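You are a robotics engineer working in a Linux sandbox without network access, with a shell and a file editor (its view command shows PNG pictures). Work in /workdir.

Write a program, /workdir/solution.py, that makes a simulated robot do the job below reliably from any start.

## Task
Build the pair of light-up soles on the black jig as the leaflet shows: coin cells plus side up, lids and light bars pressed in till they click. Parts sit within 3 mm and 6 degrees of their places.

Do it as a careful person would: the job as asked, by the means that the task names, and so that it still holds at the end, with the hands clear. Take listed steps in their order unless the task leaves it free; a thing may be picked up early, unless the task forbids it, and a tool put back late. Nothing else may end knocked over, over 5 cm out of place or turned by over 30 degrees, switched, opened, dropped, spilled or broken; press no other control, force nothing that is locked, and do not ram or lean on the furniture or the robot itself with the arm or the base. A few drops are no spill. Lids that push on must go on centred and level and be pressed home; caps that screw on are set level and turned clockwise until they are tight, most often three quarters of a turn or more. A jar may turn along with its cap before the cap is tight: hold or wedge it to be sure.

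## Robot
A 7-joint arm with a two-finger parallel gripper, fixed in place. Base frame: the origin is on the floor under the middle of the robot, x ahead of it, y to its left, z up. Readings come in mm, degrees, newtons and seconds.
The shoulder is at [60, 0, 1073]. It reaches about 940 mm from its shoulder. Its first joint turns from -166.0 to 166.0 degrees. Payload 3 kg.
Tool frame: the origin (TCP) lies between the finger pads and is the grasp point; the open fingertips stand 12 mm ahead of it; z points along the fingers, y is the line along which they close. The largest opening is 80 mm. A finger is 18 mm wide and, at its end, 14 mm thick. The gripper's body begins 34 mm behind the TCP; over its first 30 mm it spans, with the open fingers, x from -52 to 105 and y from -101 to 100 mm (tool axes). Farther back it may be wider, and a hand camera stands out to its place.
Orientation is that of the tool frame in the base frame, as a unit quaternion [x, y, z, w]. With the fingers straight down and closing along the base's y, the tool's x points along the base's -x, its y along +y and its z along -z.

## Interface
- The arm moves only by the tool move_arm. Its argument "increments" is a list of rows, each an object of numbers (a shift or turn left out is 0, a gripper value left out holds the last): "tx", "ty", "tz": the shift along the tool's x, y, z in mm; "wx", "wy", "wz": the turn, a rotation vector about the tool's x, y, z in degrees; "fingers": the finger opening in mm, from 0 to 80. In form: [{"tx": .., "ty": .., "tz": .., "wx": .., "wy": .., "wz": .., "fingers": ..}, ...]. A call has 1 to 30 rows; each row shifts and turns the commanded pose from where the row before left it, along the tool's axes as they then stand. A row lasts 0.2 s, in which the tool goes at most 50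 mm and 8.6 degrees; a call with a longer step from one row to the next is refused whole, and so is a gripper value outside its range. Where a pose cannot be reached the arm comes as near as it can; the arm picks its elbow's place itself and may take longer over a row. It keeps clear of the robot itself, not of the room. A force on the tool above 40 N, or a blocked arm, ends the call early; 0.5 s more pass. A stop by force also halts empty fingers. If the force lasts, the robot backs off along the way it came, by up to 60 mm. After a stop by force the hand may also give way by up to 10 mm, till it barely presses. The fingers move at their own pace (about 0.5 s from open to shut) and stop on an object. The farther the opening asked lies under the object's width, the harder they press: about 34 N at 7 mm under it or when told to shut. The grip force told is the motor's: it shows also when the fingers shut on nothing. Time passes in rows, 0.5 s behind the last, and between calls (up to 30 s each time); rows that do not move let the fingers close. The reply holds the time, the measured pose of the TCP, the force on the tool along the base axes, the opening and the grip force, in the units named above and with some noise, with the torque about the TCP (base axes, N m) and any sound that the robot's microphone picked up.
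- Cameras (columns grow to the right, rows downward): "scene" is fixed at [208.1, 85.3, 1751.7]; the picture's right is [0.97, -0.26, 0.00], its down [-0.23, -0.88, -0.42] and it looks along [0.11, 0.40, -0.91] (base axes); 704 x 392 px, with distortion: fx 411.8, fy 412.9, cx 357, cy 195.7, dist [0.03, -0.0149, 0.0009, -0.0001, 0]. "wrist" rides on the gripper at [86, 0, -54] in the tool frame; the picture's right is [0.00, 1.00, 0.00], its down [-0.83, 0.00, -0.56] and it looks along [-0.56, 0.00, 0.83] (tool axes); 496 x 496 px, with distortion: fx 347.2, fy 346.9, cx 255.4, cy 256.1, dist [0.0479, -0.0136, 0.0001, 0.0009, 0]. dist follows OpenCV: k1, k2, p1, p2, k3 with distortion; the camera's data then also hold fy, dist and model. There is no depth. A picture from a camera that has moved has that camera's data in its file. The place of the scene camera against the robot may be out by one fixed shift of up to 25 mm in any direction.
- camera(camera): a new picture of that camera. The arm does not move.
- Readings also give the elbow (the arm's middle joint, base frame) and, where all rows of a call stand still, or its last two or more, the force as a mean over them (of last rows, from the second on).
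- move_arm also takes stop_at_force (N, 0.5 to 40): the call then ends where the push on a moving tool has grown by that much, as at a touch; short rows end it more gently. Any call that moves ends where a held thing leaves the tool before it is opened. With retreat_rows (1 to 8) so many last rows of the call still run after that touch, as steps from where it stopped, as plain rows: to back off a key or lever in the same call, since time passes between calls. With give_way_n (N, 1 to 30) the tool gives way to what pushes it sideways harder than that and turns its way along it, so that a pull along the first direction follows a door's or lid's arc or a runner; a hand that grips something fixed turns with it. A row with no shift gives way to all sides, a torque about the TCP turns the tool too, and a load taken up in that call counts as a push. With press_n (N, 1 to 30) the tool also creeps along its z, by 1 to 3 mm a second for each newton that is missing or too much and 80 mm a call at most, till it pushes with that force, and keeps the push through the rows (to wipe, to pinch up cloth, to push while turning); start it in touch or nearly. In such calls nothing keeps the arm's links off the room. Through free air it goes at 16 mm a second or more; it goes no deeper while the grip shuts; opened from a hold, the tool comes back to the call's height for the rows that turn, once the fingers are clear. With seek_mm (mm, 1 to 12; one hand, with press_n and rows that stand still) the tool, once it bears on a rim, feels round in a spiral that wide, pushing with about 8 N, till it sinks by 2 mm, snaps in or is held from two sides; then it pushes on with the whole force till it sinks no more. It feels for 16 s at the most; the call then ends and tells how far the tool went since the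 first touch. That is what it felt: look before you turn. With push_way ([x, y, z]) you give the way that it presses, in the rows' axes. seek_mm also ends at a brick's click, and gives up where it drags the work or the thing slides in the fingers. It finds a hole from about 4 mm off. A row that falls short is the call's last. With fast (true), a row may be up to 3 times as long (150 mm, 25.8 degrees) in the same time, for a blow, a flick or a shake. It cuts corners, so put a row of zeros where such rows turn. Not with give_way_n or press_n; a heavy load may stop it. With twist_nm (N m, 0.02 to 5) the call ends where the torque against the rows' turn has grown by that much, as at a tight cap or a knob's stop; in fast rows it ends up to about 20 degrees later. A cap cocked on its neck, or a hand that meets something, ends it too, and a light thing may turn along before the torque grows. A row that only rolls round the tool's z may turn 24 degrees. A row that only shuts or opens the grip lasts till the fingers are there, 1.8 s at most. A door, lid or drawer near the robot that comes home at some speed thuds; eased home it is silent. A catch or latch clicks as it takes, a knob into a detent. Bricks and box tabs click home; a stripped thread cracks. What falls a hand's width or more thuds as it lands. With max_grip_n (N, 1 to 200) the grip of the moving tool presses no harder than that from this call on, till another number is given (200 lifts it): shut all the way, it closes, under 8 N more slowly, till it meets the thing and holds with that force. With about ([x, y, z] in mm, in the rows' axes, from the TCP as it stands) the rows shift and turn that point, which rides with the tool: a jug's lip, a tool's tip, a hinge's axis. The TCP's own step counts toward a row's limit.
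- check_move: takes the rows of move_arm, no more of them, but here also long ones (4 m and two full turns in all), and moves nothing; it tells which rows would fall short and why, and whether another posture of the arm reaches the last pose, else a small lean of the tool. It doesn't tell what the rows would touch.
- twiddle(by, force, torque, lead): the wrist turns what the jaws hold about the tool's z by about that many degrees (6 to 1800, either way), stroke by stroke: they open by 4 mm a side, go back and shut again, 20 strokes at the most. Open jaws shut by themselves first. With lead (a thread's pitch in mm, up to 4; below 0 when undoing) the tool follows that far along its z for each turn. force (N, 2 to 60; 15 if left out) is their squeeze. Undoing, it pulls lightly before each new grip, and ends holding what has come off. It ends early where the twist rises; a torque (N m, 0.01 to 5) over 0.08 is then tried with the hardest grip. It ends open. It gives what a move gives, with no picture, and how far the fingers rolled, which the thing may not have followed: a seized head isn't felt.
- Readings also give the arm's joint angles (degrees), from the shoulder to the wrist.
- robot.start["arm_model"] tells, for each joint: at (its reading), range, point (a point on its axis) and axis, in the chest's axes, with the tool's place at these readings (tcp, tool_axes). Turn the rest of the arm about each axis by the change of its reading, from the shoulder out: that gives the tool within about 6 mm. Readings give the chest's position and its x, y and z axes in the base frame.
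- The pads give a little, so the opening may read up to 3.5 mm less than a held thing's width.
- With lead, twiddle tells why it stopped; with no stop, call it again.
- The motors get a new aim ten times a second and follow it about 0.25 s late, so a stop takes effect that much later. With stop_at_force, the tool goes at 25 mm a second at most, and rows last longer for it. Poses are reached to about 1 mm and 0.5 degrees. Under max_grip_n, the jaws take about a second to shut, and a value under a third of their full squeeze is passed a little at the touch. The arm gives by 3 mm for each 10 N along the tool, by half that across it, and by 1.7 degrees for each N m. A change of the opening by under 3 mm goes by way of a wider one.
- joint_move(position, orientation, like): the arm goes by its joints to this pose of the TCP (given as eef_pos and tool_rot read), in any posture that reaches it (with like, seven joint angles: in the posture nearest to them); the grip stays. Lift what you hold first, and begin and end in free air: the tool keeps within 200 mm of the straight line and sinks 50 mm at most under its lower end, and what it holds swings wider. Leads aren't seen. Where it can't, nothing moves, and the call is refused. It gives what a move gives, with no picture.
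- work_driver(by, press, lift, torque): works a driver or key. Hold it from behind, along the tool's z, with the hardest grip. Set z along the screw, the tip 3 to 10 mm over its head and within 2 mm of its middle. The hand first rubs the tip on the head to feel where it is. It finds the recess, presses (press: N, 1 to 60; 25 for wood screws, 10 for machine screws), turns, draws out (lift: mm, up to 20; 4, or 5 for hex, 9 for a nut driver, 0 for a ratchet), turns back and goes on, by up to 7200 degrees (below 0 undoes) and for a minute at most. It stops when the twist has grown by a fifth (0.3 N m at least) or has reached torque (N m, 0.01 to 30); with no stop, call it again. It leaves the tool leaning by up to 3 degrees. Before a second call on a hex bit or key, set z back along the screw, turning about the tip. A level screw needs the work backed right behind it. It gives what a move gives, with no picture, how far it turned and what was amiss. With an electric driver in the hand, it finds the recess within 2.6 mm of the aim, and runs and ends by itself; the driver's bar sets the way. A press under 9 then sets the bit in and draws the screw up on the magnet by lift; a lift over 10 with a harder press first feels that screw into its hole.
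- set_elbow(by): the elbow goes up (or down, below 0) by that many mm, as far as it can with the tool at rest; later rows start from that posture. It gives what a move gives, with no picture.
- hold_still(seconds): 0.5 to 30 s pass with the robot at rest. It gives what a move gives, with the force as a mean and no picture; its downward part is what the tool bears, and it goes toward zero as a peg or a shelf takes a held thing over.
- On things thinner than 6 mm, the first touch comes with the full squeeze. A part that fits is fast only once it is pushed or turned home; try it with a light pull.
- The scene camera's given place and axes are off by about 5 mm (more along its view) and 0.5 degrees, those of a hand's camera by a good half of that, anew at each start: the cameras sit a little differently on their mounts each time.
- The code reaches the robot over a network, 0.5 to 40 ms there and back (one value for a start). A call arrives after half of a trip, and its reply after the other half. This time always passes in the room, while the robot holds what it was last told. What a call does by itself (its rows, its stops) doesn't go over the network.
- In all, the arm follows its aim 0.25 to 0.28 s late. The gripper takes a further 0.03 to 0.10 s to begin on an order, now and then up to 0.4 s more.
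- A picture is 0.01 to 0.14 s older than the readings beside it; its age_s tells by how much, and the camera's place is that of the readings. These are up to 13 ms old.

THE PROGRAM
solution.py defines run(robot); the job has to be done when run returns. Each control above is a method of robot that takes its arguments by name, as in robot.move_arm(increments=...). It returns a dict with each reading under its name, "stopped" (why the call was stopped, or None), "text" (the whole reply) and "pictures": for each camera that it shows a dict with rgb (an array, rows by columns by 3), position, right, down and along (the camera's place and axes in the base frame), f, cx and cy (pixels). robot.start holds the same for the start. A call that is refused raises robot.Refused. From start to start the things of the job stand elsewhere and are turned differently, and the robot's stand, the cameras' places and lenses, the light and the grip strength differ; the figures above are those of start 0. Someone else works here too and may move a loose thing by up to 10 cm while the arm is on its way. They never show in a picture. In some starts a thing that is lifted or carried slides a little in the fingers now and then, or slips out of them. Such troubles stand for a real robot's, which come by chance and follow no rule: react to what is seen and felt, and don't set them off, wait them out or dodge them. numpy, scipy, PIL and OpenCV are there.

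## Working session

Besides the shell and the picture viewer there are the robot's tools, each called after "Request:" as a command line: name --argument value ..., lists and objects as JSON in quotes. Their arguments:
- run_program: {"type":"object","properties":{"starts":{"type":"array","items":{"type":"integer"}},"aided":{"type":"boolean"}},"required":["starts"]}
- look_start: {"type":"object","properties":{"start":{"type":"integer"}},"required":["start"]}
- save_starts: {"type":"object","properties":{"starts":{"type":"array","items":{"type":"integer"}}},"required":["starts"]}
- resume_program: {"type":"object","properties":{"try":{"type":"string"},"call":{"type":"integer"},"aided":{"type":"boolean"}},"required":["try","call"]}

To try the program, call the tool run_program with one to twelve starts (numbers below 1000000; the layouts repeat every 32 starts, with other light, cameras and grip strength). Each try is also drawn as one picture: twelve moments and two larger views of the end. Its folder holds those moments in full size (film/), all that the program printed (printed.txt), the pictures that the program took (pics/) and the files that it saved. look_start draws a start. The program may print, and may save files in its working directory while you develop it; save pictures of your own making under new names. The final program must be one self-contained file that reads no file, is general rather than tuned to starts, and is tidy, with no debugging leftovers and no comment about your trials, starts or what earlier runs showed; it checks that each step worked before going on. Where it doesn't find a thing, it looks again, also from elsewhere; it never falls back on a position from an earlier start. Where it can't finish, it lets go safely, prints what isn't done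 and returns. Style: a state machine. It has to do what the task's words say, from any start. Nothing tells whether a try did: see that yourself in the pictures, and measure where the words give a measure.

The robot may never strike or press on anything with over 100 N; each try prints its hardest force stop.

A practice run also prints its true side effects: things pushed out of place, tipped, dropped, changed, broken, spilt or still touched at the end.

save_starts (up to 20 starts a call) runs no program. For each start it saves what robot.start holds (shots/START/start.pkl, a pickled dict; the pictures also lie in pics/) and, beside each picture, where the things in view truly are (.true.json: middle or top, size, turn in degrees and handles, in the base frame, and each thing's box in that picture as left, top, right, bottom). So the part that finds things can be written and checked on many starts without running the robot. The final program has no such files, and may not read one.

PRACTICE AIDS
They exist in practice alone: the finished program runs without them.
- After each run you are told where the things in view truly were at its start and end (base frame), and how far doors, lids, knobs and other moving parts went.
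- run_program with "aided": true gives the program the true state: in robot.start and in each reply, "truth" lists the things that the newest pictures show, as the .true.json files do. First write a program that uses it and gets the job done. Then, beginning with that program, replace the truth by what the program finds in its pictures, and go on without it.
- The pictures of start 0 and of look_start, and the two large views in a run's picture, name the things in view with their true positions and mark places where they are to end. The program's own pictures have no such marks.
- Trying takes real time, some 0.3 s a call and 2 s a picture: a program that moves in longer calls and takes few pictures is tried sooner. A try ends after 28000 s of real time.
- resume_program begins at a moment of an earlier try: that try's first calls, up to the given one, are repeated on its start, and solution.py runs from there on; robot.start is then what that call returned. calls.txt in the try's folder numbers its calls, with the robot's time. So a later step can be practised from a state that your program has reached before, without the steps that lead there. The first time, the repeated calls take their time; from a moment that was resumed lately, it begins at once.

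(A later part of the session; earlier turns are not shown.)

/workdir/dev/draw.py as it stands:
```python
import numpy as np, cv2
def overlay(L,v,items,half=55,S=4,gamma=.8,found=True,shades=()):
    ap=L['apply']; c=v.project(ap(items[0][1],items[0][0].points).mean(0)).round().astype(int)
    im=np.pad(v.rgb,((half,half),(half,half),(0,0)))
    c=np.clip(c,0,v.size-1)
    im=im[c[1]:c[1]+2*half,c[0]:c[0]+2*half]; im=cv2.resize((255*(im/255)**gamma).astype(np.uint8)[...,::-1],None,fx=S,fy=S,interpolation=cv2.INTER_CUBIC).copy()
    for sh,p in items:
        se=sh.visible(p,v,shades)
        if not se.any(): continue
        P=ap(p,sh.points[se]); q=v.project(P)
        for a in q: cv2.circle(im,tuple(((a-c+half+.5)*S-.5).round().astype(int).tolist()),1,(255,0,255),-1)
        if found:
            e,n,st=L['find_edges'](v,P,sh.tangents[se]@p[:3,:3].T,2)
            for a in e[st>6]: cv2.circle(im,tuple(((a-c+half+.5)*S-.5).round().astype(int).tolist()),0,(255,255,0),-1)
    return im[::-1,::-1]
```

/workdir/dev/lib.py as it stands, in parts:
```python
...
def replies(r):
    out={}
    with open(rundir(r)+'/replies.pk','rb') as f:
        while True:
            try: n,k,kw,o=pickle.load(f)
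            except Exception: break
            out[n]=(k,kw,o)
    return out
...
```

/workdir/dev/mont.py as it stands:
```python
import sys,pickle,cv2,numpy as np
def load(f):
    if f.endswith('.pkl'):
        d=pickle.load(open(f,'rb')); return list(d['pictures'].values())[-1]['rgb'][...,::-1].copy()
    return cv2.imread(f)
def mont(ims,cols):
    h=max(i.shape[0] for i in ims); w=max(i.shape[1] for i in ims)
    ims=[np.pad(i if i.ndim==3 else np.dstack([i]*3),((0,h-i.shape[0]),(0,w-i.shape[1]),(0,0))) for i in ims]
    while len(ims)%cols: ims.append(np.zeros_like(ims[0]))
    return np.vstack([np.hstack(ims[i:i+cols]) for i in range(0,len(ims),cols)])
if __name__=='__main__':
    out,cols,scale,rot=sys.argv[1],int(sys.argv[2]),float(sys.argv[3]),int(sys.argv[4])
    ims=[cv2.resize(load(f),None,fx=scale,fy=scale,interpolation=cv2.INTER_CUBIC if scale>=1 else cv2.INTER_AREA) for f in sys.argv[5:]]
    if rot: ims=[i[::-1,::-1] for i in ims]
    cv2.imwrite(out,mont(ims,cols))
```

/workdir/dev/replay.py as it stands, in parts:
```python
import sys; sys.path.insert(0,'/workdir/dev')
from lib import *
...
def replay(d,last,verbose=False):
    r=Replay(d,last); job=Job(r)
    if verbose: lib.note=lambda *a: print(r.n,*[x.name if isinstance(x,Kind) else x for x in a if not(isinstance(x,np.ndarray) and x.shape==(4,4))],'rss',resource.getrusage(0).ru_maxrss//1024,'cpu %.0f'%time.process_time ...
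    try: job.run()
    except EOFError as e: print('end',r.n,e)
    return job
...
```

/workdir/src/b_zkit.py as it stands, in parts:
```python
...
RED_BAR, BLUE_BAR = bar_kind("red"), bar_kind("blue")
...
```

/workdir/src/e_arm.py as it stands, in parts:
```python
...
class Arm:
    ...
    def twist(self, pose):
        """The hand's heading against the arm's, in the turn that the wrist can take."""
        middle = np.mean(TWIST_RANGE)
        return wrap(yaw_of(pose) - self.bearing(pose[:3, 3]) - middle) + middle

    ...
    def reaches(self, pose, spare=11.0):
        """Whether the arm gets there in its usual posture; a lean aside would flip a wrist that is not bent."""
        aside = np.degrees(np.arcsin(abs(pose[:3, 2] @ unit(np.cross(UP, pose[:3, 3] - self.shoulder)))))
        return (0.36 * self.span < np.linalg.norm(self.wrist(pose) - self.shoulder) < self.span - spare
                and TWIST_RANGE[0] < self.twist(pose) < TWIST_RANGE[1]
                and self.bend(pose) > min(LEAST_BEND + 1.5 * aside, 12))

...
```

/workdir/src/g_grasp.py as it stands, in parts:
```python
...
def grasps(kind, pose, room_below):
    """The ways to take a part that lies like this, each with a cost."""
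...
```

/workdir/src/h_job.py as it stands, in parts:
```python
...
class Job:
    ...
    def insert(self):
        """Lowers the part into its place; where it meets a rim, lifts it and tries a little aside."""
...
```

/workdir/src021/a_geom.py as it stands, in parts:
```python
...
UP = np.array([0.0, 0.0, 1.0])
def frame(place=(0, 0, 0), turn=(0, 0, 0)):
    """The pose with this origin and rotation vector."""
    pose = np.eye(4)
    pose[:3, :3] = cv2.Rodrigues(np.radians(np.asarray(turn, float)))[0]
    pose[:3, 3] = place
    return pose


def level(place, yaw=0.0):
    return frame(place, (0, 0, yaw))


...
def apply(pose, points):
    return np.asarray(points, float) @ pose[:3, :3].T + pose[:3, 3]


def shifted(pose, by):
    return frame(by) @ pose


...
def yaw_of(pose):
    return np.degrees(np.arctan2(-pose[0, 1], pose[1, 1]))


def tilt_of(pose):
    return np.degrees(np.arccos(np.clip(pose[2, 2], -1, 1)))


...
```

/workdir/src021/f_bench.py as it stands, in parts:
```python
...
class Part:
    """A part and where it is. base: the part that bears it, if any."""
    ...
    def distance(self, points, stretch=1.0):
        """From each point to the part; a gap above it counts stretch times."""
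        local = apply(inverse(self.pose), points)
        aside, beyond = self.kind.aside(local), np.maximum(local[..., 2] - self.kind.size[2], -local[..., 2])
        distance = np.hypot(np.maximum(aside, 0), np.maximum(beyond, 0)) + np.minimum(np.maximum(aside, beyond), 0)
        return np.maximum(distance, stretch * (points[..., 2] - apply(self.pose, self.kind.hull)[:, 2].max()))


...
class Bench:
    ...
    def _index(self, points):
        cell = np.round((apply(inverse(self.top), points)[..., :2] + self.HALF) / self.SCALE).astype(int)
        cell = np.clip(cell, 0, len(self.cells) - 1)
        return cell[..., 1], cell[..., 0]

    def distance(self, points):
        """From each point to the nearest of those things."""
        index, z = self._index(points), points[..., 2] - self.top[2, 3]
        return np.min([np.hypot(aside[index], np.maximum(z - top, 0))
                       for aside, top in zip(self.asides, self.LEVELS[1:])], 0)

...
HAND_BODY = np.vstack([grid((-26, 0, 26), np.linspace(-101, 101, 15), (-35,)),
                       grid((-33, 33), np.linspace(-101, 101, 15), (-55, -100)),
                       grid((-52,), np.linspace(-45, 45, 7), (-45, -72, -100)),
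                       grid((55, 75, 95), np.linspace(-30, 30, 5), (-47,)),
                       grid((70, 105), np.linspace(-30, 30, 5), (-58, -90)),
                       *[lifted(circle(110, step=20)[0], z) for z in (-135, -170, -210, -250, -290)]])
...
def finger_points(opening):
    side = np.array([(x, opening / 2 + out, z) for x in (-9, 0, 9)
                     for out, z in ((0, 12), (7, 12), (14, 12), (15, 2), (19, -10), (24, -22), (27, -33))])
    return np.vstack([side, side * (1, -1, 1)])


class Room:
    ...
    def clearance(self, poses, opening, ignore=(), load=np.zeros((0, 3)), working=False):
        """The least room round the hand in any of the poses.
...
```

```bash
cd /workdir; awk '$1>=179' runs/030_start140/steps.txt; echo; tail -24 runs/030_start146/steps.txt; grep -n "above 40\|40 N" runs/030_start144/log.txt | cut -c1-500
```

```text
184 sighting 0.74 [-183.0 -7.0 1.4]
190 sighting 0.45 [-182.9 -6.7 0.5]
190 examined 0.82 [-182.9 -6.8 0.5] 1.23
190 found [-183.0 -7.5 1.5] 180.00
190 == coin cell in the left sole [420.8 403.7 743.5] pitch 52.00 twist 32.06 width 20
192 track coin cell 0.63 [-0.2 -0.3] 0.00
196 at [-0.1 -0.4 -0.4]
198 gripped coin cell 18.30 0.55 [0.3 -0.0 0.2]
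199 !! set down [421.5 516.5 755.4] 33.58
205 elbow [29.9 66.1 41.5 66.0 -33.3 94.8 -164.1] [45.6 58.4 14.6 67.1 -11.2 89.6 -174.4]
211 sighting 0.72 [-282.7 101.7 0.6]
211 examined 0.90 [-282.8 101.7 0.5] 1.00
211 found [-282.9 101.0 1.5] 180.00
211 == coin cell in the left sole [426.8 551.0 743.5] pitch 0.00 twist 60.76 width 20
213 track coin cell 0.84 [-0.2 0.2] -0.00
216 at [-0.2 0.2 -0.0]
218 gripped coin cell 18.10 0.94 [0.1 -0.0 -2.6]
219 !! set down [428.3 548.5 752.4] 0.05
229 sighting 0.56 [-280.4 102.2 0.5]
229 examined 0.82 [-280.3 102.3 0.5] 1.67
229 found [-280.8 102.0 1.5] 180.00
229 == coin cell in the left sole [429.0 550.3 743.5] pitch 0.00 twist -29.64 width 20
231 track coin cell 0.84 [-0.1 -0.3] -0.00
235 at [-0.2 -0.3 -0.4]
237 gripped coin cell 18.30 0.81 [0.0 -0.0 0.3]
238 !! set down [428.2 548.4 753.2] 0.38
248 sighting 0.64 [-279.5 100.4 0.4]
248 examined 0.88 [-279.5 100.4 0.4] 3.55
248 found [-279.5 100.4 0.4] 176.45
248 !! the fingers cannot get at the coin cell
254 sighting 0.75 [-279.6 100.0 1.1]
260 sighting 0.60 [-279.6 100.3 0.5]
260 examined 0.86 [-279.6 100.4 0.5] 2.16
260 found [-279.4 99.6 1.5] 180.00
260 == coin cell in the left sole [428.4 547.6 743.5] pitch 0.00 twist -34.61 width 20
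262 track coin cell 0.82 [-0.4 0.5] -0.00
265 at [-0.4 -0.1 -0.0]
267 gripped coin cell 18.10 0.67 [0.2 0.0 -0.3]
268 !! set down [428.4 548.4 752.7] 0.24
278 sighting 0.55 [-279.4 101.1 0.1]
278 examined 0.80 [-279.4 101.1 0.1] 2.86
278 found [-279.4 101.1 0.1] 177.14
278 !! the fingers cannot get at the coin cell
284 sighting 0.78 [-279.2 100.7 1.2]
290 sighting 0.66 [-279.5 100.9 0.5]
290 examined 0.83 [-279.6 100.9 0.5] 2.48
290 found [-279.5 100.6 1.5] 180.00
290 == coin cell in the left sole [429.0 548.3 743.5] pitch 0.00 twist -31.49 width 20
292 track coin cell 0.85 [0.0 -0.0] -0.00
295 at [-0.1 -0.8 -0.1]
297 gripped coin cell 17.90 0.97 [0.0 -0.0 -1.8]
298 !! set down [428.2 548.4 752.4] 0.00
308 sighting 0.68 [-278.9 102.1 -0.1]
308 examined 0.88 [-278.9 102.0 0.0] 3.10
308 found [-278.9 102.0 0.0] 176.90

474 pressed 12.00 -0.16 snap
475 == blue light bar in the right sole [365.4 704.5 740.2] pitch 0.01 twist 170.77 width 8.90
477 track blue light bar 0.73 [-0.5 0.5] -0.14
480 at [0.1 0.3 0.0]
482 gripped blue light bar 8.60 0.47 [-0.0 0.0 0.3]
485 DROP
485 !! it slipped from the fingers
487 elbow [48.6 73.2 38.1 50.2 -40.1 66.9 -157.5] [57.6 68.1 17.8 51.7 -18.7 62.4 -163.9]
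494 sighting 0.65 [-373.2 -66.7 38.6]
500 examined 0.30 [-380.6 -63.0 18.7] 147.06
500 sighting 0.64 [-392.9 111.5 6.6]
507 sighting 0.85 [-392.9 111.1 6.6]
507 examined 0.91 [-393.8 111.0 4.2] 88.32
507 found [-393.8 111.0 4.2] 88.32
507 !! the fingers cannot get at the blue light bar
513 sighting 0.90 [-392.4 109.5 6.6]
520 sighting 0.85 [-392.4 109.1 6.6]
520 examined 0.98 [-393.8 110.8 4.5] 90.91
520 found [-393.8 110.8 4.5] 90.91
520 !! the fingers cannot get at the blue light bar
526 sighting 0.91 [-392.4 109.4 6.6]
533 sighting 0.85 [-393.8 110.4 6.6]
533 examined 0.98 [-393.5 111.0 5.0] 95.18
533 found [-393.5 111.0 5.0] 95.18
512:512 move_arm 2 {} t: 712.7 | eef_pos: [47.7, 581.4, 759.1] | tool_rot: [0.988, -0.15, 0.006, -0.04] | contact_force: [-0.7, 0.6, 0.8] | mean force: [-0.05, -2.59, 5.85] | moment: [-0.05, -0.02, 0.01] | opening: 10.4 | finger_force: 0.5 | joint angles: [72.7, 37.9, 16.2, 119.6, -30.3, 21.9, -49.4] | stops so far: 1, the hardest at 40 N | stopped in row 1: the force on the tool passed its limit at 40 N (the readings are from after the stop); the commanded pose is now the measured one
514:514 move_arm 6 {'give_way_n': 12.0} t: 714.5 | eef_pos: [47.8, 581.0, 811.7] | tool_rot: [0.988, -0.15, 0.006, -0.04] | contact_force: [-0.3, -0.4, 0.4] | moment: [0.0, 0.01, 0.01] | opening: 8.9 | finger_force: 0.1 | joint angles: [69.0, 30.9, 20.8, 122.1, -26.7, 26.7, -52.3] | stops so far: 1, the hardest at 40 N
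515:515 move_arm 17 {} t: 718.5 | eef_pos: [363.3, 531.2, 810.0] | tool_rot: [-0.38, 0.925, 0.012, -0.009] | contact_force: [0.6, 0.3, -0.5] | moment: [-0.01, 0.03, 0.0] | opening: 8.9 | finger_force: 0.1 | joint angles: [61.1, 33.4, -1.0, 113.1, 4.1, 33.5, 12.1] | stops so far: 1, the hardest at 40 N
517:517 move_arm 3 {'give_way_n': 12.0} t: 719.8 | eef_pos: [362.2, 532.8, 795.4] | tool_rot: [-0.385, 0.923, 0.014, -0.006] | contact_force: [-0.3, -0.7, -0.3] | moment: [0.02, -0.03, -0.06] | opening: 8.9 | finger_force: 0.0 | joint angles: [60.9, 35.2, -0.7, 112.8, 4.1, 31.6, 11.6] | stops so far: 1, the hardest at 40 N
519:519 move_arm 3 {'give_way_n': 12.0} t: 721.1 | eef_pos: [362.5, 532.7, 822.7] | tool_rot: [-0.385, 0.923, 0.014, -0.006] | contact_force: [0.9, 0.6, -0.3] | moment: [0.0, 0.04, -0.01] | opening: 8.9 | finger_force: 0.0 | joint angles: [60.9, 31.8, -0.7, 113.5, 3.8, 34.2, 11.9] | stops so far: 1, the hardest at 40 N
520:520 move_arm 27 {} t: 727.1 | eef_pos: [366.9, 537.1, 811.5] | tool_rot: [0.894, 0.365, -0.24, 0.099] | contact_force: [0.7, 0.8, -0.2] | moment: [-0.01, -0.04, 0.01] | opening: 8.9 | finger_force: 0.0 | joint angles: [30.0, 58.0, 39.3, 79.2, -23.7, 83.1, -152.2] | stops so far: 1, the hardest at 40 N
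522:522 move_arm 30 {} t: 733.9 | eef_pos: [438.4, 403.1, 811.8] | tool_rot: [-0.395, 0.919, 0.002, -0.001] | contact_force: [-0.2, 0.3, -0.7] | moment: [-0.01, 0.03, 0.0] | opening: 8.9 | finger_force: 0.1 | joint angles: [50.7, 26.2, -3.6, 126.2, 3.8, 27.8, -2.4] | stops so far: 1, the hardest at 40 N
523:523 move_arm 3 {} t: 735.0 | eef_pos: [470.0, 434.9, 809.3] | tool_rot: [-0.395, 0.919, 0.002, -0.001] | contact_force: [-0.2, 0.1, 0.3] | moment: [0.02, 0.02, 0.0] | opening: 8.9 | finger_force: 0.0 | joint angles: [50.1, 31.8, -3.3, 116.3, 3.6, 32.0, -2.4] | stops so far: 1, the hardest at 40 N
524:524 move_arm 30 {'give_way_n': 12.0, 'stop_at_force': 3.0} t: 741.5 | eef_pos: [469.8, 435.8, 752.3] | tool_rot: [-0.395, 0.919, 0.001, 0.0] | contact_force: [0.5, -0.3, 0.6] | moment: [0.02, 0.01, 0.01] | opening: 8.9 | finger_force: 0.1 | joint angles: [49.5, 39.3, -2.5, 114.0, 3.8, 26.7, -2.4] | stops so far: 1, the hardest at 40 N | stopped in row 30: the force on the tool changed by as much as was asked; the commanded pose now lies on the row's line, as far along as the tool got
525:525 move_arm 5 {} t: 743.0 | eef_pos: [469.7, 436.0, 752.3] | tool_rot: [-0.395, 0.919, 0.001, 0.0] | contact_force: [0.1, -0.5, 0.7] | mean force: [0.02, 0.09, -0.01] | moment: [0.01, 0.03, -0.01] | opening: 17.8 | finger_force: 0.1 | joint angles: [49.5, 39.3, -2.5, 114.0, 3.8, 26.7, -2.4] | stops so far: 1, the hardest at 40 N
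526:526 move_arm 5 {'give_way_n': 12.0} t: 744.6 | eef_pos: [469.3, 435.5, 801.8] | tool_rot: [-0.395, 0.919, 0.001, 0.0] | contact_force: [0.6, -0.3, -0.4] | moment: [-0.02, 0.03, -0.02] | opening: 17.8 | finger_force: 0.1 | joint angles: [49.6, 32.7, -2.8, 116.1, 3.1, 31.2, -1.9] | stops so far: 1, the hardest at 40 N
527:527 move_arm 8 {} t: 746.7 | eef_pos: [472.5, 422.4, 837.6] | tool_rot: [0.777, -0.63, -0.005, -0.006] | contact_force: [-0.7, -0.7, -0.1] | moment: [0.01, 0.02, 0.04] | opening: 80.0 | finger_force: 0.0 | joint angles: [36.3, 27.5, 9.1, 118.9, -6.5, 33.4, -52.1] | stops so far: 1, the hardest at 40 N
529:529 move_arm 11 {} t: 749.5 | eef_pos: [486.4, 452.7, 853.2] | tool_rot: [-0.386, 0.898, -0.082, -0.194] | contact_force: [-0.1, 0.0, 0.6] | moment: [0.0, -0.01, -0.02] | opening: 80.0 | finger_force: 0.1 | joint angles: [47.2, 42.4, -0.7, 85.8, 0.7, 76.1, -0.3] | stops so far: 1, the hardest at 40 N
531:531 move_arm 11 {} t: 752.3 | eef_pos: [456.3, 437.9, 837.8] | tool_rot: [0.071, 0.997, 0.0, 0.007] | contact_force: [0.5, -0.6, 0.5] | moment: [0.02, -0.01, 0.0] | opening: 80.0 | finger_force: 0.1 | joint angles: [59.9, 27.8, -11.8, 118.7, 8.8, 33.8, 50.2] | stops so far: 1, the hardest at 40 N
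533:533 move_arm 4 {} t: 758.1 | eef_pos: [426.0, 435.1, 926.6] | tool_rot: [-0.015, 0.997, -0.003, -0.071] | contact_force: [-0.1, -0.4, 0.0] | moment: [-0.01, -0.04, 0.04] | opening: 80.0 | finger_force: 0.1 | joint angles: [56.4, 17.0, -8.2, 117.6, 10.5, 51.8, 39.8] | stops so far: 1, the hardest at 40 N
535:535 move_arm 9 {} t: 760.5 | eef_pos: [482.4, 450.5, 939.3] | tool_rot: [-0.386, 0.89, -0.095, -0.223] | contact_force: [0.0, 0.2, -0.2] | moment: [-0.01, -0.02, 0.0] | opening: 80.0 | finger_force: 0.1 | joint angles: [50.4, 38.2, -4.8, 79.9, 2.6, 90.2, -1.7] | stops so far: 1, the hardest at 40 N
537:537 move_arm 10 {} t: 763.1 | eef_pos: [474.8, 391.9, 924.4] | tool_rot: [0.746, -0.662, 0.055, 0.048] | contact_force: [0.0, -0.9, 0.3] | moment: [-0.01, -0.01, 0.01] | opening: 80.0 | finger_force: 0.1 | joint angles: [44.5, 17.1, 0.4, 117.8, -8.6, 50.6, -46.2] | stops so far: 1, the hardest at 40 N
539:539 move_arm 11 {} t: 766.1 | eef_pos: [301.3, 549.6, 926.2] | tool_rot: [-0.158, 0.985, -0.014, -0.072] | contact_force: [-0.6, 0.5, 0.3] | moment: [-0.01, 0.0, -0.01] | opening: 80.0 | finger_force: 0.1 | joint angles: [65.4, 21.7, -0.6, 110.3, 7.6, 54.3, 41.9] | stops so far: 1, the hardest at 40 N
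541:541 move_arm 9 {} t: 768.4 | eef_pos: [352.5, 579.5, 941.0] | tool_rot: [-0.507, 0.827, -0.125, -0.208] | contact_force: [-0.2, -0.5, -0.1] | moment: [0.0, 0.03, 0.0] | opening: 80.0 | finger_force: 0.0 | joint angles: [60.2, 45.5, 4.6, 67.2, -2.5, 95.6, 1.5] | stops so far: 1, the hardest at 40 N
543:543 move_arm 10 {} t: 771.0 | eef_pos: [360.9, 521.8, 925.6] | tool_rot: [0.835, -0.545, 0.061, 0.04] | contact_force: [-0.3, 0.7, -0.4] | moment: [0.02, 0.0, 0.0] | opening: 80.0 | finger_force: 0.1 | joint angles: [51.1, 22.1, 11.2, 110.3, -13.3, 53.9, -43.5] | stops so far: 1, the hardest at 40 N
545:545 move_arm 17 {} t: 775.2 | eef_pos: [563.2, 541.9, 917.3] | tool_rot: [0.018, 1.0, 0.004, -0.002] | contact_force: [-0.5, 0.9, 0.1] | moment: [0.0, 0.0, 0.03] | opening: 80.0 | finger_force: 0.0 | joint angles: [53.1, 43.8, -8.4, 76.6, 7.3, 59.9, 45.4] | stops so far: 1, the hardest at 40 N
547:547 move_arm 8 {} t: 777.4 | eef_pos: [589.1, 498.3, 932.3] | tool_rot: [-0.371, 0.928, -0.016, -0.034] | contact_force: [-0.2, -0.3, -0.1] | moment: [0.02, -0.01, -0.02] | opening: 80.0 | finger_force: 0.0 | joint angles: [44.1, 42.9, -1.1, 74.4, 0.4, 67.0, -0.5] | stops so far: 1, the hardest at 40 N
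549:549 move_arm 8 {} t: 779.6 | eef_pos: [634.8, 496.5, 925.4] | tool_rot: [0.726, -0.684, 0.05, 0.049] | contact_force: [-0.1, 0.8, -0.6] | moment: [0.01, 0.01, 0.01] | opening: 80.0 | finger_force: 0.0 | joint angles: [39.7, 53.1, 4.7, 57.6, -10.2, 74.8, -47.7] | stops so far: 1, the hardest at 40 N
551:551 move_arm 13 {} t: 782.9 | eef_pos: [319.8, 276.3, 925.0] | tool_rot: [0.03, 0.997, 0.001, -0.069] | contact_force: [-0.6, -0.2, -0.2] | moment: [0.01, 0.02, 0.02] | opening: 80.0 | finger_force: 0.1 | joint angles: [45.8, -11.7, -0.7, 155.3, 8.6, 42.1, 41.8] | stops so far: 1, the hardest at 40 N
553:553 move_arm 9 {} t: 785.3 | eef_pos: [378.9, 286.4, 941.5] | tool_rot: [-0.347, 0.905, -0.087, -0.23] | contact_force: [-0.6, 0.5, -0.4] | moment: [-0.01, 0.0, -0.01] | opening: 80.0 | finger_force: 0.0 | joint angles: [45.3, 6.8, -3.5, 128.0, 0.5, 73.7, -0.5] | stops so far: 1, the hardest at 40 N
555:555 move_arm 10 {} t: 787.9 | eef_pos: [366.7, 226.7, 925.2] | tool_rot: [0.717, -0.693, 0.053, 0.05] | contact_force: [0.1, 0.7, 0.3] | moment: [-0.01, -0.05, -0.01] | opening: 80.0 | finger_force: 0.0 | joint angles: [48.0, -11.6, -10.0, 155.0, -13.3, 42.2, -43.3] | stops so far: 1, the hardest at 40 N
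557:557 move_arm 14 {} t: 791.6 | eef_pos: [409.3, 682.8, 919.6] | tool_rot: [-0.122, 0.993, 0.001, -0.002] | contact_force: [-0.3, 1.2, 0.6] | moment: [-0.01, -0.03, -0.02] | opening: 80.0 | finger_force: 0.1 | joint angles: [66.9, 50.3, -6.5, 64.5, 5.8, 65.4, 46.3] | stops so far: 1, the hardest at 40 N
559:559 move_arm 7 {} t: 793.6 | eef_pos: [445.1, 641.4, 931.0] | tool_rot: [-0.493, 0.869, -0.019, -0.031] | contact_force: [0.3, -0.1, -0.8] | moment: [0.01, 0.04, 0.05] | opening: 80.0 | finger_force: 0.0 | joint angles: [58.5, 48.2, 0.8, 65.4, -0.7, 70.5, 0.3] | stops so far: 1, the hardest at 40 N
561:561 move_arm 6 {} t: 795.4 | eef_pos: [477.0, 626.7, 917.7] | tool_rot: [-0.702, 0.713, -0.001, -0.003] | contact_force: [-0.7, -0.5, 0.5] | moment: [-0.05, -0.04, 0.01] | opening: 80.0 | finger_force: 0.0 | joint angles: [52.4, 47.0, 5.8, 70.5, -4.8, 63.0, -30.5] | stops so far: 1, the hardest at 40 N
563:563 move_arm 12 {} t: 798.5 | eef_pos: [168.1, 408.2, 924.8] | tool_rot: [-0.221, 0.973, -0.012, -0.07] | contact_force: [0.2, -0.1, 0.0] | moment: [0.01, -0.02, 0.03] | opening: 80.0 | finger_force: 0.1 | joint angles: [67.6, -4.8, 6.0, 147.5, 10.0, 42.9, 40.3] | stops so far: 1, the hardest at 40 N
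565:565 move_arm 9 {} t: 800.9 | eef_pos: [215.6, 447.2, 940.3] | tool_rot: [-0.562, 0.789, -0.144, -0.201] | contact_force: [0.3, -0.6, -0.2] | moment: [-0.03, -0.02, 0.02] | opening: 80.0 | finger_force: 0.1 | joint angles: [65.4, 13.8, 5.7, 118.4, -1.4, 76.5, 1.0] | stops so far: 1, the hardest at 40 N
567:567 move_arm 10 {} t: 803.5 | eef_pos: [231.9, 391.1, 924.5] | tool_rot: [0.868, -0.492, 0.062, 0.034] | contact_force: [-0.3, -0.1, -0.7] | moment: [-0.01, -0.02, 0.0] | opening: 80.0 | finger_force: 0.0 | joint angles: [62.1, -4.2, 5.9, 147.0, -9.0, 42.3, -46.0] | stops so far: 1, the hardest at 40 N
569:569 move_arm 8 {} t: 805.9 | eef_pos: [80.9, 547.8, 858.4] | tool_rot: [0.951, -0.311, -0.005, -0.002] | contact_force: [0.6, 0.7, 0.3] | moment: [0.02, 0.03, 0.01] | opening: 80.0 | finger_force: 0.1 | joint angles: [75.7, 19.7, 11.7, 128.0, -6.5, 32.4, -51.6] | stops so far: 1, the hardest at 40 N
571:571 move_arm 11 {} t: 808.6 | eef_pos: [70.4, 581.7, 878.0] | tool_rot: [-0.687, 0.696, -0.147, -0.149] | contact_force: [0.7, -0.3, -0.8] | moment: [-0.02, 0.01, 0.0] | opening: 80.0 | finger_force: 0.1 | joint angles: [85.7, 33.3, 3.8, 97.8, -2.2, 73.2, 1.2] | stops so far: 1, the hardest at 40 N
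573:573 move_arm 11 {} t: 811.4 | eef_pos: [56.1, 549.4, 859.2] | tool_rot: [-0.291, 0.957, 0.005, 0.007] | contact_force: [-0.7, -0.1, 0.3] | moment: [-0.01, -0.01, 0.01] | opening: 80.0 | finger_force: 0.1 | joint angles: [96.5, 19.4, -5.8, 128.0, 2.4, 32.0, 55.0] | stops so far: 1, the hardest at 40 N
575:575 move_arm 17 {} t: 821.0 | eef_pos: [48.2, 582.6, 815.1] | tool_rot: [0.989, -0.15, 0.002, 0.004] | contact_force: [0.9, 0.7, -0.1] | moment: [0.0, 0.02, 0.02] | opening: 19.0 | finger_force: 0.0 | joint angles: [74.8, 30.5, 15.9, 119.0, -15.2, 32.8, -61.1] | stops so far: 1, the hardest at 40 N
577:577 move_arm 4 {'give_way_n': 12.0} t: 822.4 | eef_pos: [48.6, 582.0, 783.1] | tool_rot: [0.989, -0.151, -0.002, -0.001] | contact_force: [-0.6, 0.4, 0.3] | moment: [-0.02, -0.01, 0.02] | opening: 19.0 | finger_force: 0.1 | joint angles: [75.5, 34.5, 14.6, 118.6, -17.1, 28.6, -59.9] | stops so far: 1, the hardest at 40 N
< truncated lines 119-158 >
...stops so far: 1, the hardest at 40 N
626:626 move_arm 5 {} t: 876.4 | eef_pos: [340.4, 629.7, 786.2] | tool_rot: [-0.377, 0.926, 0.023, -0.009] | contact_force: [0.2, 0.2, 0.2] | mean force: [0.17, 0.05, 0.07] | moment: [0.01, 0.0, 0.0] | opening: 44.9 | finger_force: 0.1 | joint angles: [68.8, 46.6, -3.6, 93.0, 8.2, 39.8, 15.8] | stops so far: 1, the hardest at 40 N
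627:627 move_arm 3 {'give_way_n': 12.0} t: 877.5 | eef_pos: [340.5, 630.3, 811.4] | tool_rot: [-0.377, 0.926, 0.023, -0.009] | contact_force: [-0.5, 0.0, 0.4] | moment: [0.0, 0.01, -0.03] | opening: 44.9 | finger_force: 0.1 | joint angles: [68.9, 43.9, -3.7, 93.6, 7.7, 41.8, 16.2] | stops so far: 1, the hardest at 40 N
628:628 move_arm 2 {} t: 878.5 | eef_pos: [339.8, 631.3, 835.0] | tool_rot: [-0.377, 0.926, 0.001, -0.001] | contact_force: [0.7, 0.3, 0.0] | moment: [0.04, -0.01, -0.02] | opening: 0.1 | finger_force: 28.5 | joint angles: [70.7, 41.8, -5.4, 93.1, 5.4, 45.3, 18.6] | stops so far: 1, the hardest at 40 N
630:630 move_arm 4 {'give_way_n': 12.0} t: 879.9 | eef_pos: [340.1, 630.3, 799.8] | tool_rot: [-0.377, 0.926, -0.001, 0.002] | contact_force: [-0.8, 0.3, 0.1] | moment: [-0.02, 0.02, 0.0] | opening: 0.1 | finger_force: 27.9 | joint angles: [70.6, 45.5, -5.2, 92.5, 5.1, 42.2, 18.9] | stops so far: 1, the hardest at 40 N
631:631 move_arm 9 {'give_way_n': 12.0, 'stop_at_force': 3.0} t: 881.9 | eef_pos: [339.9, 630.1, 789.8] | tool_rot: [-0.377, 0.926, -0.001, 0.002] | contact_force: [0.0, 0.7, 0.4] | moment: [-0.02, 0.01, 0.02] | opening: 0.1 | finger_force: 28.6 | joint angles: [70.4, 46.6, -5.0, 92.2, 5.2, 41.4, 18.9] | stops so far: 1, the hardest at 40 N | stopped in row 8: the force on the tool changed by as much as was asked; the commanded pose now lies on the row's line, as far along as the tool got
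632:632 move_arm 4 {'press_n': 4.0} t: 883.3 | eef_pos: [340.0, 630.3, 789.8] | tool_rot: [-0.377, 0.926, 0.0, 0.001] | contact_force: [-0.7, -2.1, 4.8] | mean force: [-0.71, -1.88, 3.75] | moment: [-0.06, 0.03, -0.05] | opening: 0.1 | finger_force: 28.6 | joint angles: [70.4, 46.7, -4.9, 92.1, 5.2, 41.4, 18.8] | stops so far: 1, the hardest at 40 N
633:633 move_arm 3 {'give_way_n': 12.0} t: 884.4 | eef_pos: [340.3, 630.8, 812.3] | tool_rot: [-0.377, 0.926, -0.001, 0.002] | contact_force: [0.0, -0.4, 0.5] | moment: [0.01, -0.03, -0.05] | opening: 0.1 | finger_force: 29.1 | joint angles: [70.5, 44.2, -5.1, 92.8, 4.8, 43.2, 19.1] | stops so far: 1, the hardest at 40 N
634:634 move_arm 12 {} t: 887.7 | eef_pos: [349.1, 258.0, 817.1] | tool_rot: [-0.507, 0.862, -0.003, -0.001] | contact_force: [-1.0, 0.0, -0.3] | moment: [-0.02, 0.0, -0.01] | opening: 48.5 | finger_force: 0.1 | joint angles: [46.8, 7.7, -4.6, 157.8, 1.2, 14.8, -19.9] | stops so far: 1, the hardest at 40 N
636:636 move_arm 5 {'give_way_n': 12.0} t: 889.3 | eef_pos: [352.3, 258.5, 783.8] | tool_rot: [-0.507, 0.862, 0.002, -0.001] | contact_force: [-0.1, -1.0, 0.3] | moment: [0.03, 0.0, 0.0] | opening: 48.5 | finger_force: 0.1 | joint angles: [44.2, 14.9, -1.8, 156.1, 5.0, 9.1, -23.4] | stops so far: 1, the hardest at 40 N
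637:637 move_arm 6 {'give_way_n': 12.0, 'stop_at_force': 4.0} t: 891.0 | eef_pos: [352.6, 258.6, 763.4] | tool_rot: [-0.507, 0.862, 0.002, -0.001] | contact_force: [0.4, 0.5, -0.9] | moment: [0.01, 0.0, -0.01] | opening: 48.5 | finger_force: 0.0 | joint angles: [43.2, 19.2, -0.7, 155.0, 5.6, 5.8, -23.9] | stops so far: 1, the hardest at 40 N
638:638 move_arm 3 {'give_way_n': 12.0, 'stop_at_force': 4.0} t: 892.2 | eef_pos: [352.8, 258.4, 758.2] | tool_rot: [-0.509, 0.861, 0.001, 0.0] | contact_force: [0.5, -0.9, 0.1] | moment: [0.04, -0.01, -0.02] | opening: 48.5 | finger_force: 0.0 | joint angles: [43.6, 20.4, -1.0, 154.7, 5.2, 4.8, -23.8] | stops so far: 1, the hardest at 40 N
639:639 move_arm 2 {} t: 893.3 | eef_pos: [352.4, 258.9, 758.1] | tool_rot: [-0.509, 0.861, 0.001, 0.0] | contact_force: [0.4, -0.1, 0.0] | mean force: [-0.15, -0.15, 0.01] | moment: [-0.03, -0.01, 0.02] | opening: 35.9 | finger_force: 36.6 | joint angles: [43.7, 20.4, -1.0, 154.7, 5.3, 4.8, -23.7] | stops so far: 1, the hardest at 40 N
641:641 move_arm 6 {'give_way_n': 12.0} t: 895.6 | eef_pos: [352.4, 258.6, 808.8] | tool_rot: [-0.51, 0.86, 0.001, 0.002] | contact_force: [-0.3, -0.1, 0.0] | moment: [0.02, 0.04, -0.03] | opening: 42.9 | finger_force: 0.0 | joint angles: [45.5, 9.7, -3.4, 157.3, 2.9, 12.9, -21.9] | stops so far: 1, the hardest at 40 N
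642:642 move_arm 1 {} t: 896.3 | eef_pos: [352.4, 258.6, 808.7] | tool_rot: [-0.51, 0.86, 0.001, 0.002] | contact_force: [-0.2, 0.0, -0.3] | mean force: [0.19, -0.06, -0.24] | moment: [0.0, 0.0, 0.01] | opening: 42.9 | finger_force: 0.1 | joint angles: [45.5, 9.7, -3.4, 157.3, 2.9, 12.9, -21.9] | stops so far: 1, the hardest at 40 N
643:643 move_arm 2 {} t: 897.5 | eef_pos: [352.4, 258.6, 808.7] | tool_rot: [-0.51, 0.86, 0.001, 0.002] | contact_force: [1.1, -0.5, -0.8] | mean force: [-0.19, -0.09, -0.04] | moment: [0.01, 0.03, -0.02] | opening: 0.0 | finger_force: 27.5 | joint angles: [45.5, 9.7, -3.4, 157.3, 2.9, 12.9, -21.9] | stops so far: 1, the hardest at 40 N
644:644 move_arm 10 {} t: 900.0 | eef_pos: [307.7, 260.7, 926.0] | tool_rot: [0.031, 0.997, 0.001, -0.072] | contact_force: [-0.4, -0.5, -0.9] | moment: [-0.02, -0.01, 0.0] | opening: 80.1 | finger_force: 0.1 | joint angles: [47.3, -15.1, -2.9, 158.5, 7.9, 42.4, 42.1] | stops so far: 1, the hardest at 40 N
646:646 move_arm 9 {} t: 902.4 | eef_pos: [366.9, 272.3, 939.9] | tool_rot: [-0.344, 0.907, -0.085, -0.228] | contact_force: [-0.9, -0.9, 1.0] | moment: [0.01, -0.04, 0.04] | opening: 80.1 | finger_force: 0.0 | joint angles: [47.9, 4.0, -6.5, 132.0, 0.6, 72.2, -0.5] | stops so far: 1, the hardest at 40 N
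648:648 move_arm 10 {} t: 905.0 | eef_pos: [353.7, 213.9, 925.2] | tool_rot: [0.715, -0.696, 0.053, 0.049] | contact_force: [-0.1, 0.3, -0.2] | moment: [0.01, -0.01, -0.03] | opening: 80.1 | finger_force: 0.0 | joint angles: [50.6, -14.9, -13.3, 158.2, -15.3, 42.2, -41.8] | stops so far: 1, the hardest at 40 N
650:650 move_arm 4 {} t: 906.4 | eef_pos: [350.5, 243.8, 834.4] | tool_rot: [0.745, -0.666, -0.007, -0.003] | contact_force: [-0.4, 0.0, 0.0] | moment: [0.01, -0.02, -0.01] | opening: 80.1 | finger_force: 0.0 | joint angles: [54.8, 3.1, -14.0, 159.9, 5.3, 17.0, -60.7] | stops so far: 1, the hardest at 40 N
652:652 move_arm 11 {} t: 909.2 | eef_pos: [368.6, 275.5, 851.0] | tool_rot: [-0.349, 0.913, -0.074, -0.195] | contact_force: [0.4, -0.4, -0.7] | moment: [-0.02, -0.02, 0.01] | opening: 80.1 | finger_force: 0.1 | joint angles: [57.7, 13.2, -15.7, 136.4, 4.3, 55.1, -3.4] | stops so far: 1, the hardest at 40 N
654:654 move_arm 11 {} t: 912.0 | eef_pos: [338.3, 261.0, 833.3] | tool_rot: [0.119, 0.993, 0.001, 0.009] | contact_force: [-0.4, 0.1, 0.0] | moment: [0.01, -0.02, -0.01] | opening: 80.1 | finger_force: 0.1 | joint angles: [62.5, 3.7, -18.5, 159.8, 1.4, 16.0, 56.3] | stops so far: 1, the hardest at 40 N
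656:656 move_arm 14 {} t: 916.6 | eef_pos: [352.4, 257.8, 818.2] | tool_rot: [0.717, -0.697, -0.001, 0.002] | contact_force: [-0.4, 0.5, -0.5] | moment: [0.0, 0.01, 0.01] | opening: 47.9 | finger_force: 0.1 | joint angles: [50.6, 7.8, -8.2, 157.3, 4.5, 15.4, -53.4] | stops so far: 1, the hardest at 40 N
658:658 move_arm 5 {'give_way_n': 12.0} t: 918.2 | eef_pos: [351.6, 258.7, 784.1] | tool_rot: [0.714, -0.7, 0.003, 0.002] | contact_force: [-0.5, -0.6, -0.2] | moment: [0.04, -0.04, -0.04] | opening: 47.9 | finger_force: 0.2 | joint angles: [49.3, 14.9, -5.9, 156.1, 7.0, 9.4, -54.3] | stops so far: 1, the hardest at 40 N
659:659 move_arm 6 {'give_way_n': 12.0, 'stop_at_force': 4.0} t: 919.9 | eef_pos: [351.5, 258.0, 763.7] | tool_rot: [0.713, -0.701, 0.003, 0.002] | contact_force: [0.0, 0.8, -0.4] | moment: [-0.02, 0.02, 0.01] | opening: 47.9 | finger_force: 0.1 | joint angles: [47.4, 19.2, -3.7, 155.1, 8.2, 6.0, -55.3] | stops so far: 1, the hardest at 40 N
660:660 move_arm 3 {'give_way_n': 12.0, 'stop_at_force': 4.0} t: 921.0 | eef_pos: [351.4, 258.2, 758.8] | tool_rot: [0.713, -0.701, -0.002, -0.001] | contact_force: [-0.8, 0.6, -0.6] | moment: [0.0, 0.0, 0.01] | opening: 47.9 | finger_force: 0.1 | joint angles: [44.9, 20.2, -1.4, 154.9, 9.1, 4.9, -56.6] | stops so far: 1, the hardest at 40 N
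661:661 move_arm 2 {} t: 922.2 | eef_pos: [351.5, 258.1, 758.7] | tool_rot: [0.713, -0.701, -0.002, -0.001] | contact_force: [-0.1, 0.2, -0.1] | mean force: [0.22, 0.02, 0.12] | moment: [-0.01, -0.02, -0.02] | opening: 35.4 | finger_force: 37.0 | joint angles: [44.8, 20.2, -1.4, 154.9, 9.2, 4.9, -56.6] | stops so far: 1, the hardest at 40 N
663:663 move_arm 6 {'give_way_n': 12.0} t: 924.0 | eef_pos: [351.1, 257.8, 809.1] | tool_rot: [0.713, -0.701, -0.002, -0.001] | contact_force: [0.7, -0.3, 0.2] | moment: [0.01, 0.02, -0.03] | opening: 35.7 | finger_force: 37.1 | joint angles: [47.9, 9.5, -5.3, 157.4, 5.2, 13.1, -53.4] | stops so far: 1, the hardest at 40 N
664:664 move_arm 15 {} t: 927.5 | eef_pos: [410.4, 560.0, 809.7] | tool_rot: [-0.385, 0.923, -0.014, 0.003] | contact_force: [0.8, 0.6, -0.4] | moment: [-0.04, 0.0, -0.03] | opening: 35.5 | finger_force: 36.8 | joint angles: [68.6, 40.8, -11.3, 100.2, 9.1, 40.5, 7.6] | stops so far: 1, the hardest at 40 N
666:666 move_arm 3 {'give_way_n': 12.0} t: 928.7 | eef_pos: [411.2, 559.5, 793.9] | tool_rot: [-0.381, 0.924, -0.014, 0.003] | contact_force: [-0.1, 0.1, 0.3] | moment: [0.04, 0.02, 0.02] | opening: 35.5 | finger_force: 36.7 | joint angles: [68.2, 42.7, -11.0, 99.7, 9.4, 39.2, 7.9] | stops so far: 1, the hardest at 40 N
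668:668 move_arm 2 {'give_way_n': 12.0, 'stop_at_force': 3.5} t: 929.7 | eef_pos: [410.6, 558.1, 791.6] | tool_rot: [-0.377, 0.926, -0.014, 0.003] | contact_force: [0.6, -0.4, 0.3] | moment: [-0.01, 0.03, -0.03] | opening: 35.5 | finger_force: 36.9 | joint angles: [68.3, 42.8, -11.0, 99.9, 9.5, 39.0, 8.3] | stops so far: 1, the hardest at 40 N
669:669 move_arm 1 {'give_way_n': 12.0, 'stop_at_force': 3.5} t: 930.5 | eef_pos: [410.6, 558.2, 791.8] | tool_rot: [-0.377, 0.926, -0.014, 0.003] | contact_force: [0.4, 0.1, -0.5] | moment: [0.0, -0.01, 0.0] | opening: 35.5 | finger_force: 37.1 | joint angles: [68.3, 42.8, -11.0, 99.9, 9.5, 39.0, 8.3] | stops so far: 1, the hardest at 40 N
670:670 move_arm 1 {'give_way_n': 12.0, 'stop_at_force': 3.5} t: 931.2 | eef_pos: [409.7, 558.5, 790.7] | tool_rot: [-0.381, 0.924, -0.014, 0.003] | contact_force: [-0.2, 0.6, -0.1] | moment: [0.02, 0.02, 0.01] | opening: 35.5 | finger_force: 37.2 | joint angles: [68.3, 42.8, -10.9, 100.0, 9.4, 38.8, 8.0] | stops so far: 1, the hardest at 40 N
671:671 move_arm 1 {'give_way_n': 12.0, 'stop_at_force': 3.5} t: 931.9 | eef_pos: [409.8, 559.6, 791.8] | tool_rot: [-0.381, 0.924, -0.014, 0.003] | contact_force: [0.7, 0.0, -0.5] | moment: [-0.02, 0.02, -0.02] | opening: 35.5 | finger_force: 36.9 | joint angles: [68.3, 42.9, -10.9, 99.7, 9.4, 39.0, 8.0] | stops so far: 1, the hardest at 40 N
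672:672 move_arm 1 {'give_way_n': 12.0, 'stop_at_force': 3.5} t: 932.6 | eef_pos: [411.0, 559.0, 791.5] | tool_rot: [-0.381, 0.924, -0.014, 0.003] | contact_force: [1.0, 0.6, -0.3] | moment: [0.03, 0.01, -0.01] | opening: 35.5 | finger_force: 37.1 | joint angles: [68.2, 42.9, -10.9, 99.7, 9.4, 39.0, 7.9] | stops so far: 1, the hardest at 40 N
673:673 move_arm 6 {'give_way_n': 2.0, 'stop_at_force': 5.0} t: 934.4 | eef_pos: [411.0, 558.9, 785.5] | tool_rot: [-0.381, 0.924, -0.014, 0.003] | contact_force: [-0.5, -0.2, 0.6] | moment: [-0.06, -0.03, 0.01] | opening: 35.5 | finger_force: 37.0 | joint angles: [68.0, 43.6, -10.7, 99.5, 9.5, 38.5, 7.9] | stops so far: 1, the hardest at 40 N
674:674 move_arm 5 {} t: 936.1 | eef_pos: [410.9, 559.1, 785.7] | tool_rot: [-0.379, 0.925, -0.014, 0.003] | contact_force: [1.3, -0.1, -0.6] | mean force: [0.13, -0.06, 0.09] | moment: [0.01, 0.04, -0.03] | opening: 44.0 | finger_force: 0.1 | joint angles: [68.0, 43.6, -10.7, 99.5, 9.5, 38.6, 8.2] | stops so far: 1, the hardest at 40 N
675:675 move_arm 3 {'give_way_n': 12.0} t: 937.2 | eef_pos: [410.5, 558.7, 810.7] | tool_rot: [-0.379, 0.925, -0.014, 0.003] | contact_force: [-0.5, 0.1, 0.6] | moment: [-0.05, 0.02, 0.0] | opening: 44.0 | finger_force: 0.1 | joint angles: [68.3, 40.6, -11.1, 100.4, 8.8, 40.6, 8.5] | stops so far: 1, the hardest at 40 N
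676:676 move_arm 2 {} t: 938.7 | eef_pos: [410.9, 559.5, 834.3] | tool_rot: [-0.379, 0.925, 0.0, 0.002] | contact_force: [1.0, 0.4, 0.2] | moment: [0.01, 0.02, -0.02] | opening: 0.0 | finger_force: 24.8 | joint angles: [67.4, 37.7, -10.4, 101.5, 9.5, 41.5, 7.5] | stops so far: 1, the hardest at 40 N
678:678 move_arm 4 {'give_way_n': 12.0} t: 940.1 | eef_pos: [410.6, 559.2, 799.5] | tool_rot: [-0.382, 0.924, 0.0, -0.002] | contact_force: [0.8, 0.3, -0.2] | moment: [0.02, 0.02, -0.01] | opening: 0.0 | finger_force: 25.2 | joint angles: [66.4, 41.6, -9.2, 100.4, 10.0, 38.9, 6.8] | stops so far: 1, the hardest at 40 N
679:679 move_arm 9 {'give_way_n': 12.0, 'stop_at_force': 3.0} t: 942.3 | eef_pos: [410.7, 559.2, 789.8] | tool_rot: [-0.382, 0.924, 0.0, -0.002] | contact_force: [-0.5, -0.4, -0.1] | moment: [-0.01, 0.01, 0.0] | opening: 0.0 | finger_force: 25.4 | joint angles: [66.2, 42.7, -9.0, 100.1, 10.1, 38.1, 6.7] | stops so far: 1, the hardest at 40 N | stopped in row 9: the force on the tool changed by as much as was asked; the commanded pose now lies on the row's line, as far along as the tool got
680:680 move_arm 4 {'press_n': 4.0} t: 943.7 | eef_pos: [410.9, 559.3, 789.7] | tool_rot: [-0.382, 0.924, 0.0, -0.002] | contact_force: [-0.6, -1.3, 4.0] | mean force: [-0.98, -1.19, 4.37] | moment: [-0.05, 0.01, -0.03] | opening: 0.0 | finger_force: 25.2 | joint angles: [66.2, 42.8, -8.9, 100.1, 10.0, 38.1, 6.8] | stops so far: 1, the hardest at 40 N
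681:681 move_arm 3 {'give_way_n': 12.0} t: 944.8 | eef_pos: [410.4, 559.3, 812.7] | tool_rot: [-0.382, 0.924, 0.0, -0.002] | contact_force: [-0.4, 0.2, 0.1] | moment: [-0.01, 0.02, -0.03] | opening: 0.0 | finger_force: 25.1 | joint angles: [66.4, 40.1, -9.2, 100.8, 9.4, 40.0, 7.1] | stops so far: 1, the hardest at 40 N
682:682 move_arm 10 {} t: 947.3 | eef_pos: [346.7, 547.5, 928.2] | tool_rot: [0.777, -0.617, 0.098, 0.076] | contact_force: [0.0, 1.0, 0.9] | moment: [-0.01, 0.0, 0.03] | opening: 80.0 | finger_force: 0.0 | joint angles: [65.9, 27.0, -1.4, 100.8, -9.3, 63.5, -33.5] | stops so far: 1, the hardest at 40 N
684:684 move_arm 8 {} t: 949.5 | eef_pos: [351.1, 578.2, 936.8] | tool_rot: [-0.512, 0.828, -0.118, -0.195] | contact_force: [-0.5, 0.5, 0.1] | moment: [-0.01, 0.01, 0.02] | opening: 80.0 | finger_force: 0.1 | joint angles: [67.4, 43.5, -6.2, 71.2, 3.8, 91.9, -2.3] | stops so far: 1, the hardest at 40 N
```

```bash
cd /workdir && awk '$1>=488 && $1<=530' runs/030_start144/steps.txt; awk '$1>=509 && $1<=512' runs/030_start144/log.txt | cut -c1-190
cat > /tmp/t3.py <<'EOF'
import sys; sys.path.insert(0,'/workdir/dev')
from replay import *
import lib
job=replay('/workdir/runs/030_start146',40)
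room,arm=job.room,job.arm; kind=BLUE_BAR
R=replies('/workdir/runs/030_start146')
old=min(room.parts,key=lambda p:np.linalg.norm(p.middle-(365,705,746))); room.parts.remove(old)
pose=level((356,707,room.table+4.45),168)@frame(turn=(0,90,0))@frame(-kind.middle)
part=Part(kind,pose); room.parts.append(part); print(yaw_of(old.pose))
res=[]
for cost,g in grasps(kind,pose,0):
    tool=pose@g.tool
    if arm.reaches(tool,6) and apply(tool, finger_points(g.opening))[:, 2].min() > room.table + 0.15:
        body=apply(tool,HAND_BODY); d=room.distance(body)
        res.append((room.clearance([shifted(tool, z * UP) for z in (0, 25, 55)], g.opening, [part], working=True),cost,g.width,180-tilt_of(tool),arm.twist(tool),d.min(),body[d.argmin()]))
print(len(res))
for r in sorted(res,key=lambda r:-r[0])[:6]: print(np.array(r[:6]),r[6])
b=room.bench
for y in range(780,600,-12): print(y,' '.join('%3d'%max([0]+[t for s,t in zip(b.solids,b.LEVELS[1:]) if s[b._index(np.array([x,y,room.table]))]]) for x in range(230,430,12)))
for t in R[520][2]['truth']:
    if 'heel' in t['name']: print(t['name'],t['centre'],t['size'],t['yaw'])
EOF
python /tmp/t3.py
```

```text
493 sighting 0.54 [-379.8 -108.1 16.6]
499 sighting 0.41 [-381.2 -107.1 38.6]
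499 examined 0.29 [-384.1 -104.9 46.8] 141.66
499 sighting 0.52 [-221.4 -195.8 6.6]
505 sighting 0.77 [-221.4 -196.2 6.6]
505 examined 0.89 [-222.8 -195.8 6.2] 4.64
505 found [-222.8 -195.8 6.2] 4.64
505 == blue light bar in the right sole [47.6 582.3 739.8] pitch 4.64 twist 71.59 width 8.90
507 track blue light bar 0.94 [0.1 -0.1] -0.13
511 at [0.2 -0.3 0.2]
513 gripped blue light bar 10.40 0.86 [-0.3 -0.0 2.0]
516 in hand blue light bar [-0.0 0.0 -0.0] [0.0 -0.0 0.0]
516 track right sole 0.76 [-0.6 0.3] 0.69
518 !! slid blue light bar [2.2 -0.2 3.1] [-2.0 30.1 -0.7]
521 !! slid blue light bar [-2.6 -0.0 -8.6] [-0.5 30.0 -0.2]
521 !! set down [470.7 435.4 769.4] 0.00
509 move_arm 6 {'give_way_n': 12.0, 'stop_at_force': 4.0} t: 710.3 | eef_pos: [46.8, 580.3, 761.1] | tool_rot: [0.988, -0.149, 0.007, -0.039] | contact_force: [0.1, 0.3, -0.2] | moment: [-0.
510 move_arm 1 {'give_way_n': 12.0, 'stop_at_force': 4.0} t: 711.0 | eef_pos: [47.3, 580.3, 761.5] | tool_rot: [0.988, -0.149, 0.007, -0.039] | contact_force: [-0.6, 0.6, -0.1] | moment: [0.
511 move_arm 2 {'give_way_n': 12.0, 'stop_at_force': 4.0} t: 712.0 | eef_pos: [47.6, 581.3, 756.6] | tool_rot: [0.988, -0.149, 0.007, -0.039] | contact_force: [1.0, -0.4, 0.1] | moment: [0.0
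512 move_arm 2 {} t: 712.7 | eef_pos: [47.7, 581.4, 759.1] | tool_rot: [0.988, -0.15, 0.006, -0.04] | contact_force: [-0.7, 0.6, 0.8] | mean force: [-0.05, -2.59, 5.85] | moment: [-0.05, -0.
end 40 
-17.518095427069866
484
[  0.    74.5   43.7   24.   -78.93   4.  ] [342.47 665.62 798.14]
[  0.    79.08  43.7   24.   -78.88   4.  ] [343.18 665.47 799.78]
[  0.    84.48  43.7   24.   -78.55   7.62] [320.25 683.93 836.66]
[ -0.63  80.57  43.7   20.   -78.6    2.37] [293.62 720.26 832.54]
[ -3.    78.83  43.7   24.   -79.31   0.  ] [334.4  652.59 798.8 ]
[ -3.    80.54  43.7   24.   -79.27   0.  ] [335.   652.46 800.17]
780  90   0   0   0   0   0   0   0   0   0   0   0   0   0   0   0   0
768   0   0   0   8   0   0   0   0   0   0   0   0   0   0   0   0   0
756   0   0   0  38   0   0   0   0   0   0   0   0   0   0   0   0   0
744   0   0  68  90  52   0   0   0   0   0   0   0   0   0   0   0   0
732   0  68 210 160  90  16   0   0   0   0   0   0   0   0   0   0   0
720  52 210 210 210 120  90   0   0   0   0   0   0   0   0   0   0   0
708  68 280 210 210 210   0   0   0   0   0   0   0   0   0   0   0   0
696  90 280 280 210   0   0   0  38  16   0   0   0   0   0   0   0   0
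684   0 120   0   0   0   0  26  68  68  38   0   0   0   0   0   0   0
672   0   0   0   0   0  16  52  90  90  68   0   0   0   0   0   0   0
660   0   0   0   0   0  52  90  90  90  68   0   0   0   0   0   0   0
648   0   0   0   0   0  68 120 120  68   0   0   0   0   0   0   0   0
636   0   0   0   0   0  90  90  90   0   0   0   0   0   0   0   0   0
624   0   0   0   0   0   0   0   0   0   0   0   0   0   0   0   0   0
612   0   0   0   0   0   0   0   0   0   0   0   0   0   0   0   0   0
medium heel part [311.0, 657.0, 770.0] [48.0, 62.0, 60.0] -42.0
large heel part [254.0, 714.0, 772.0] [52.0, 66.0, 65.0] -44.0
```

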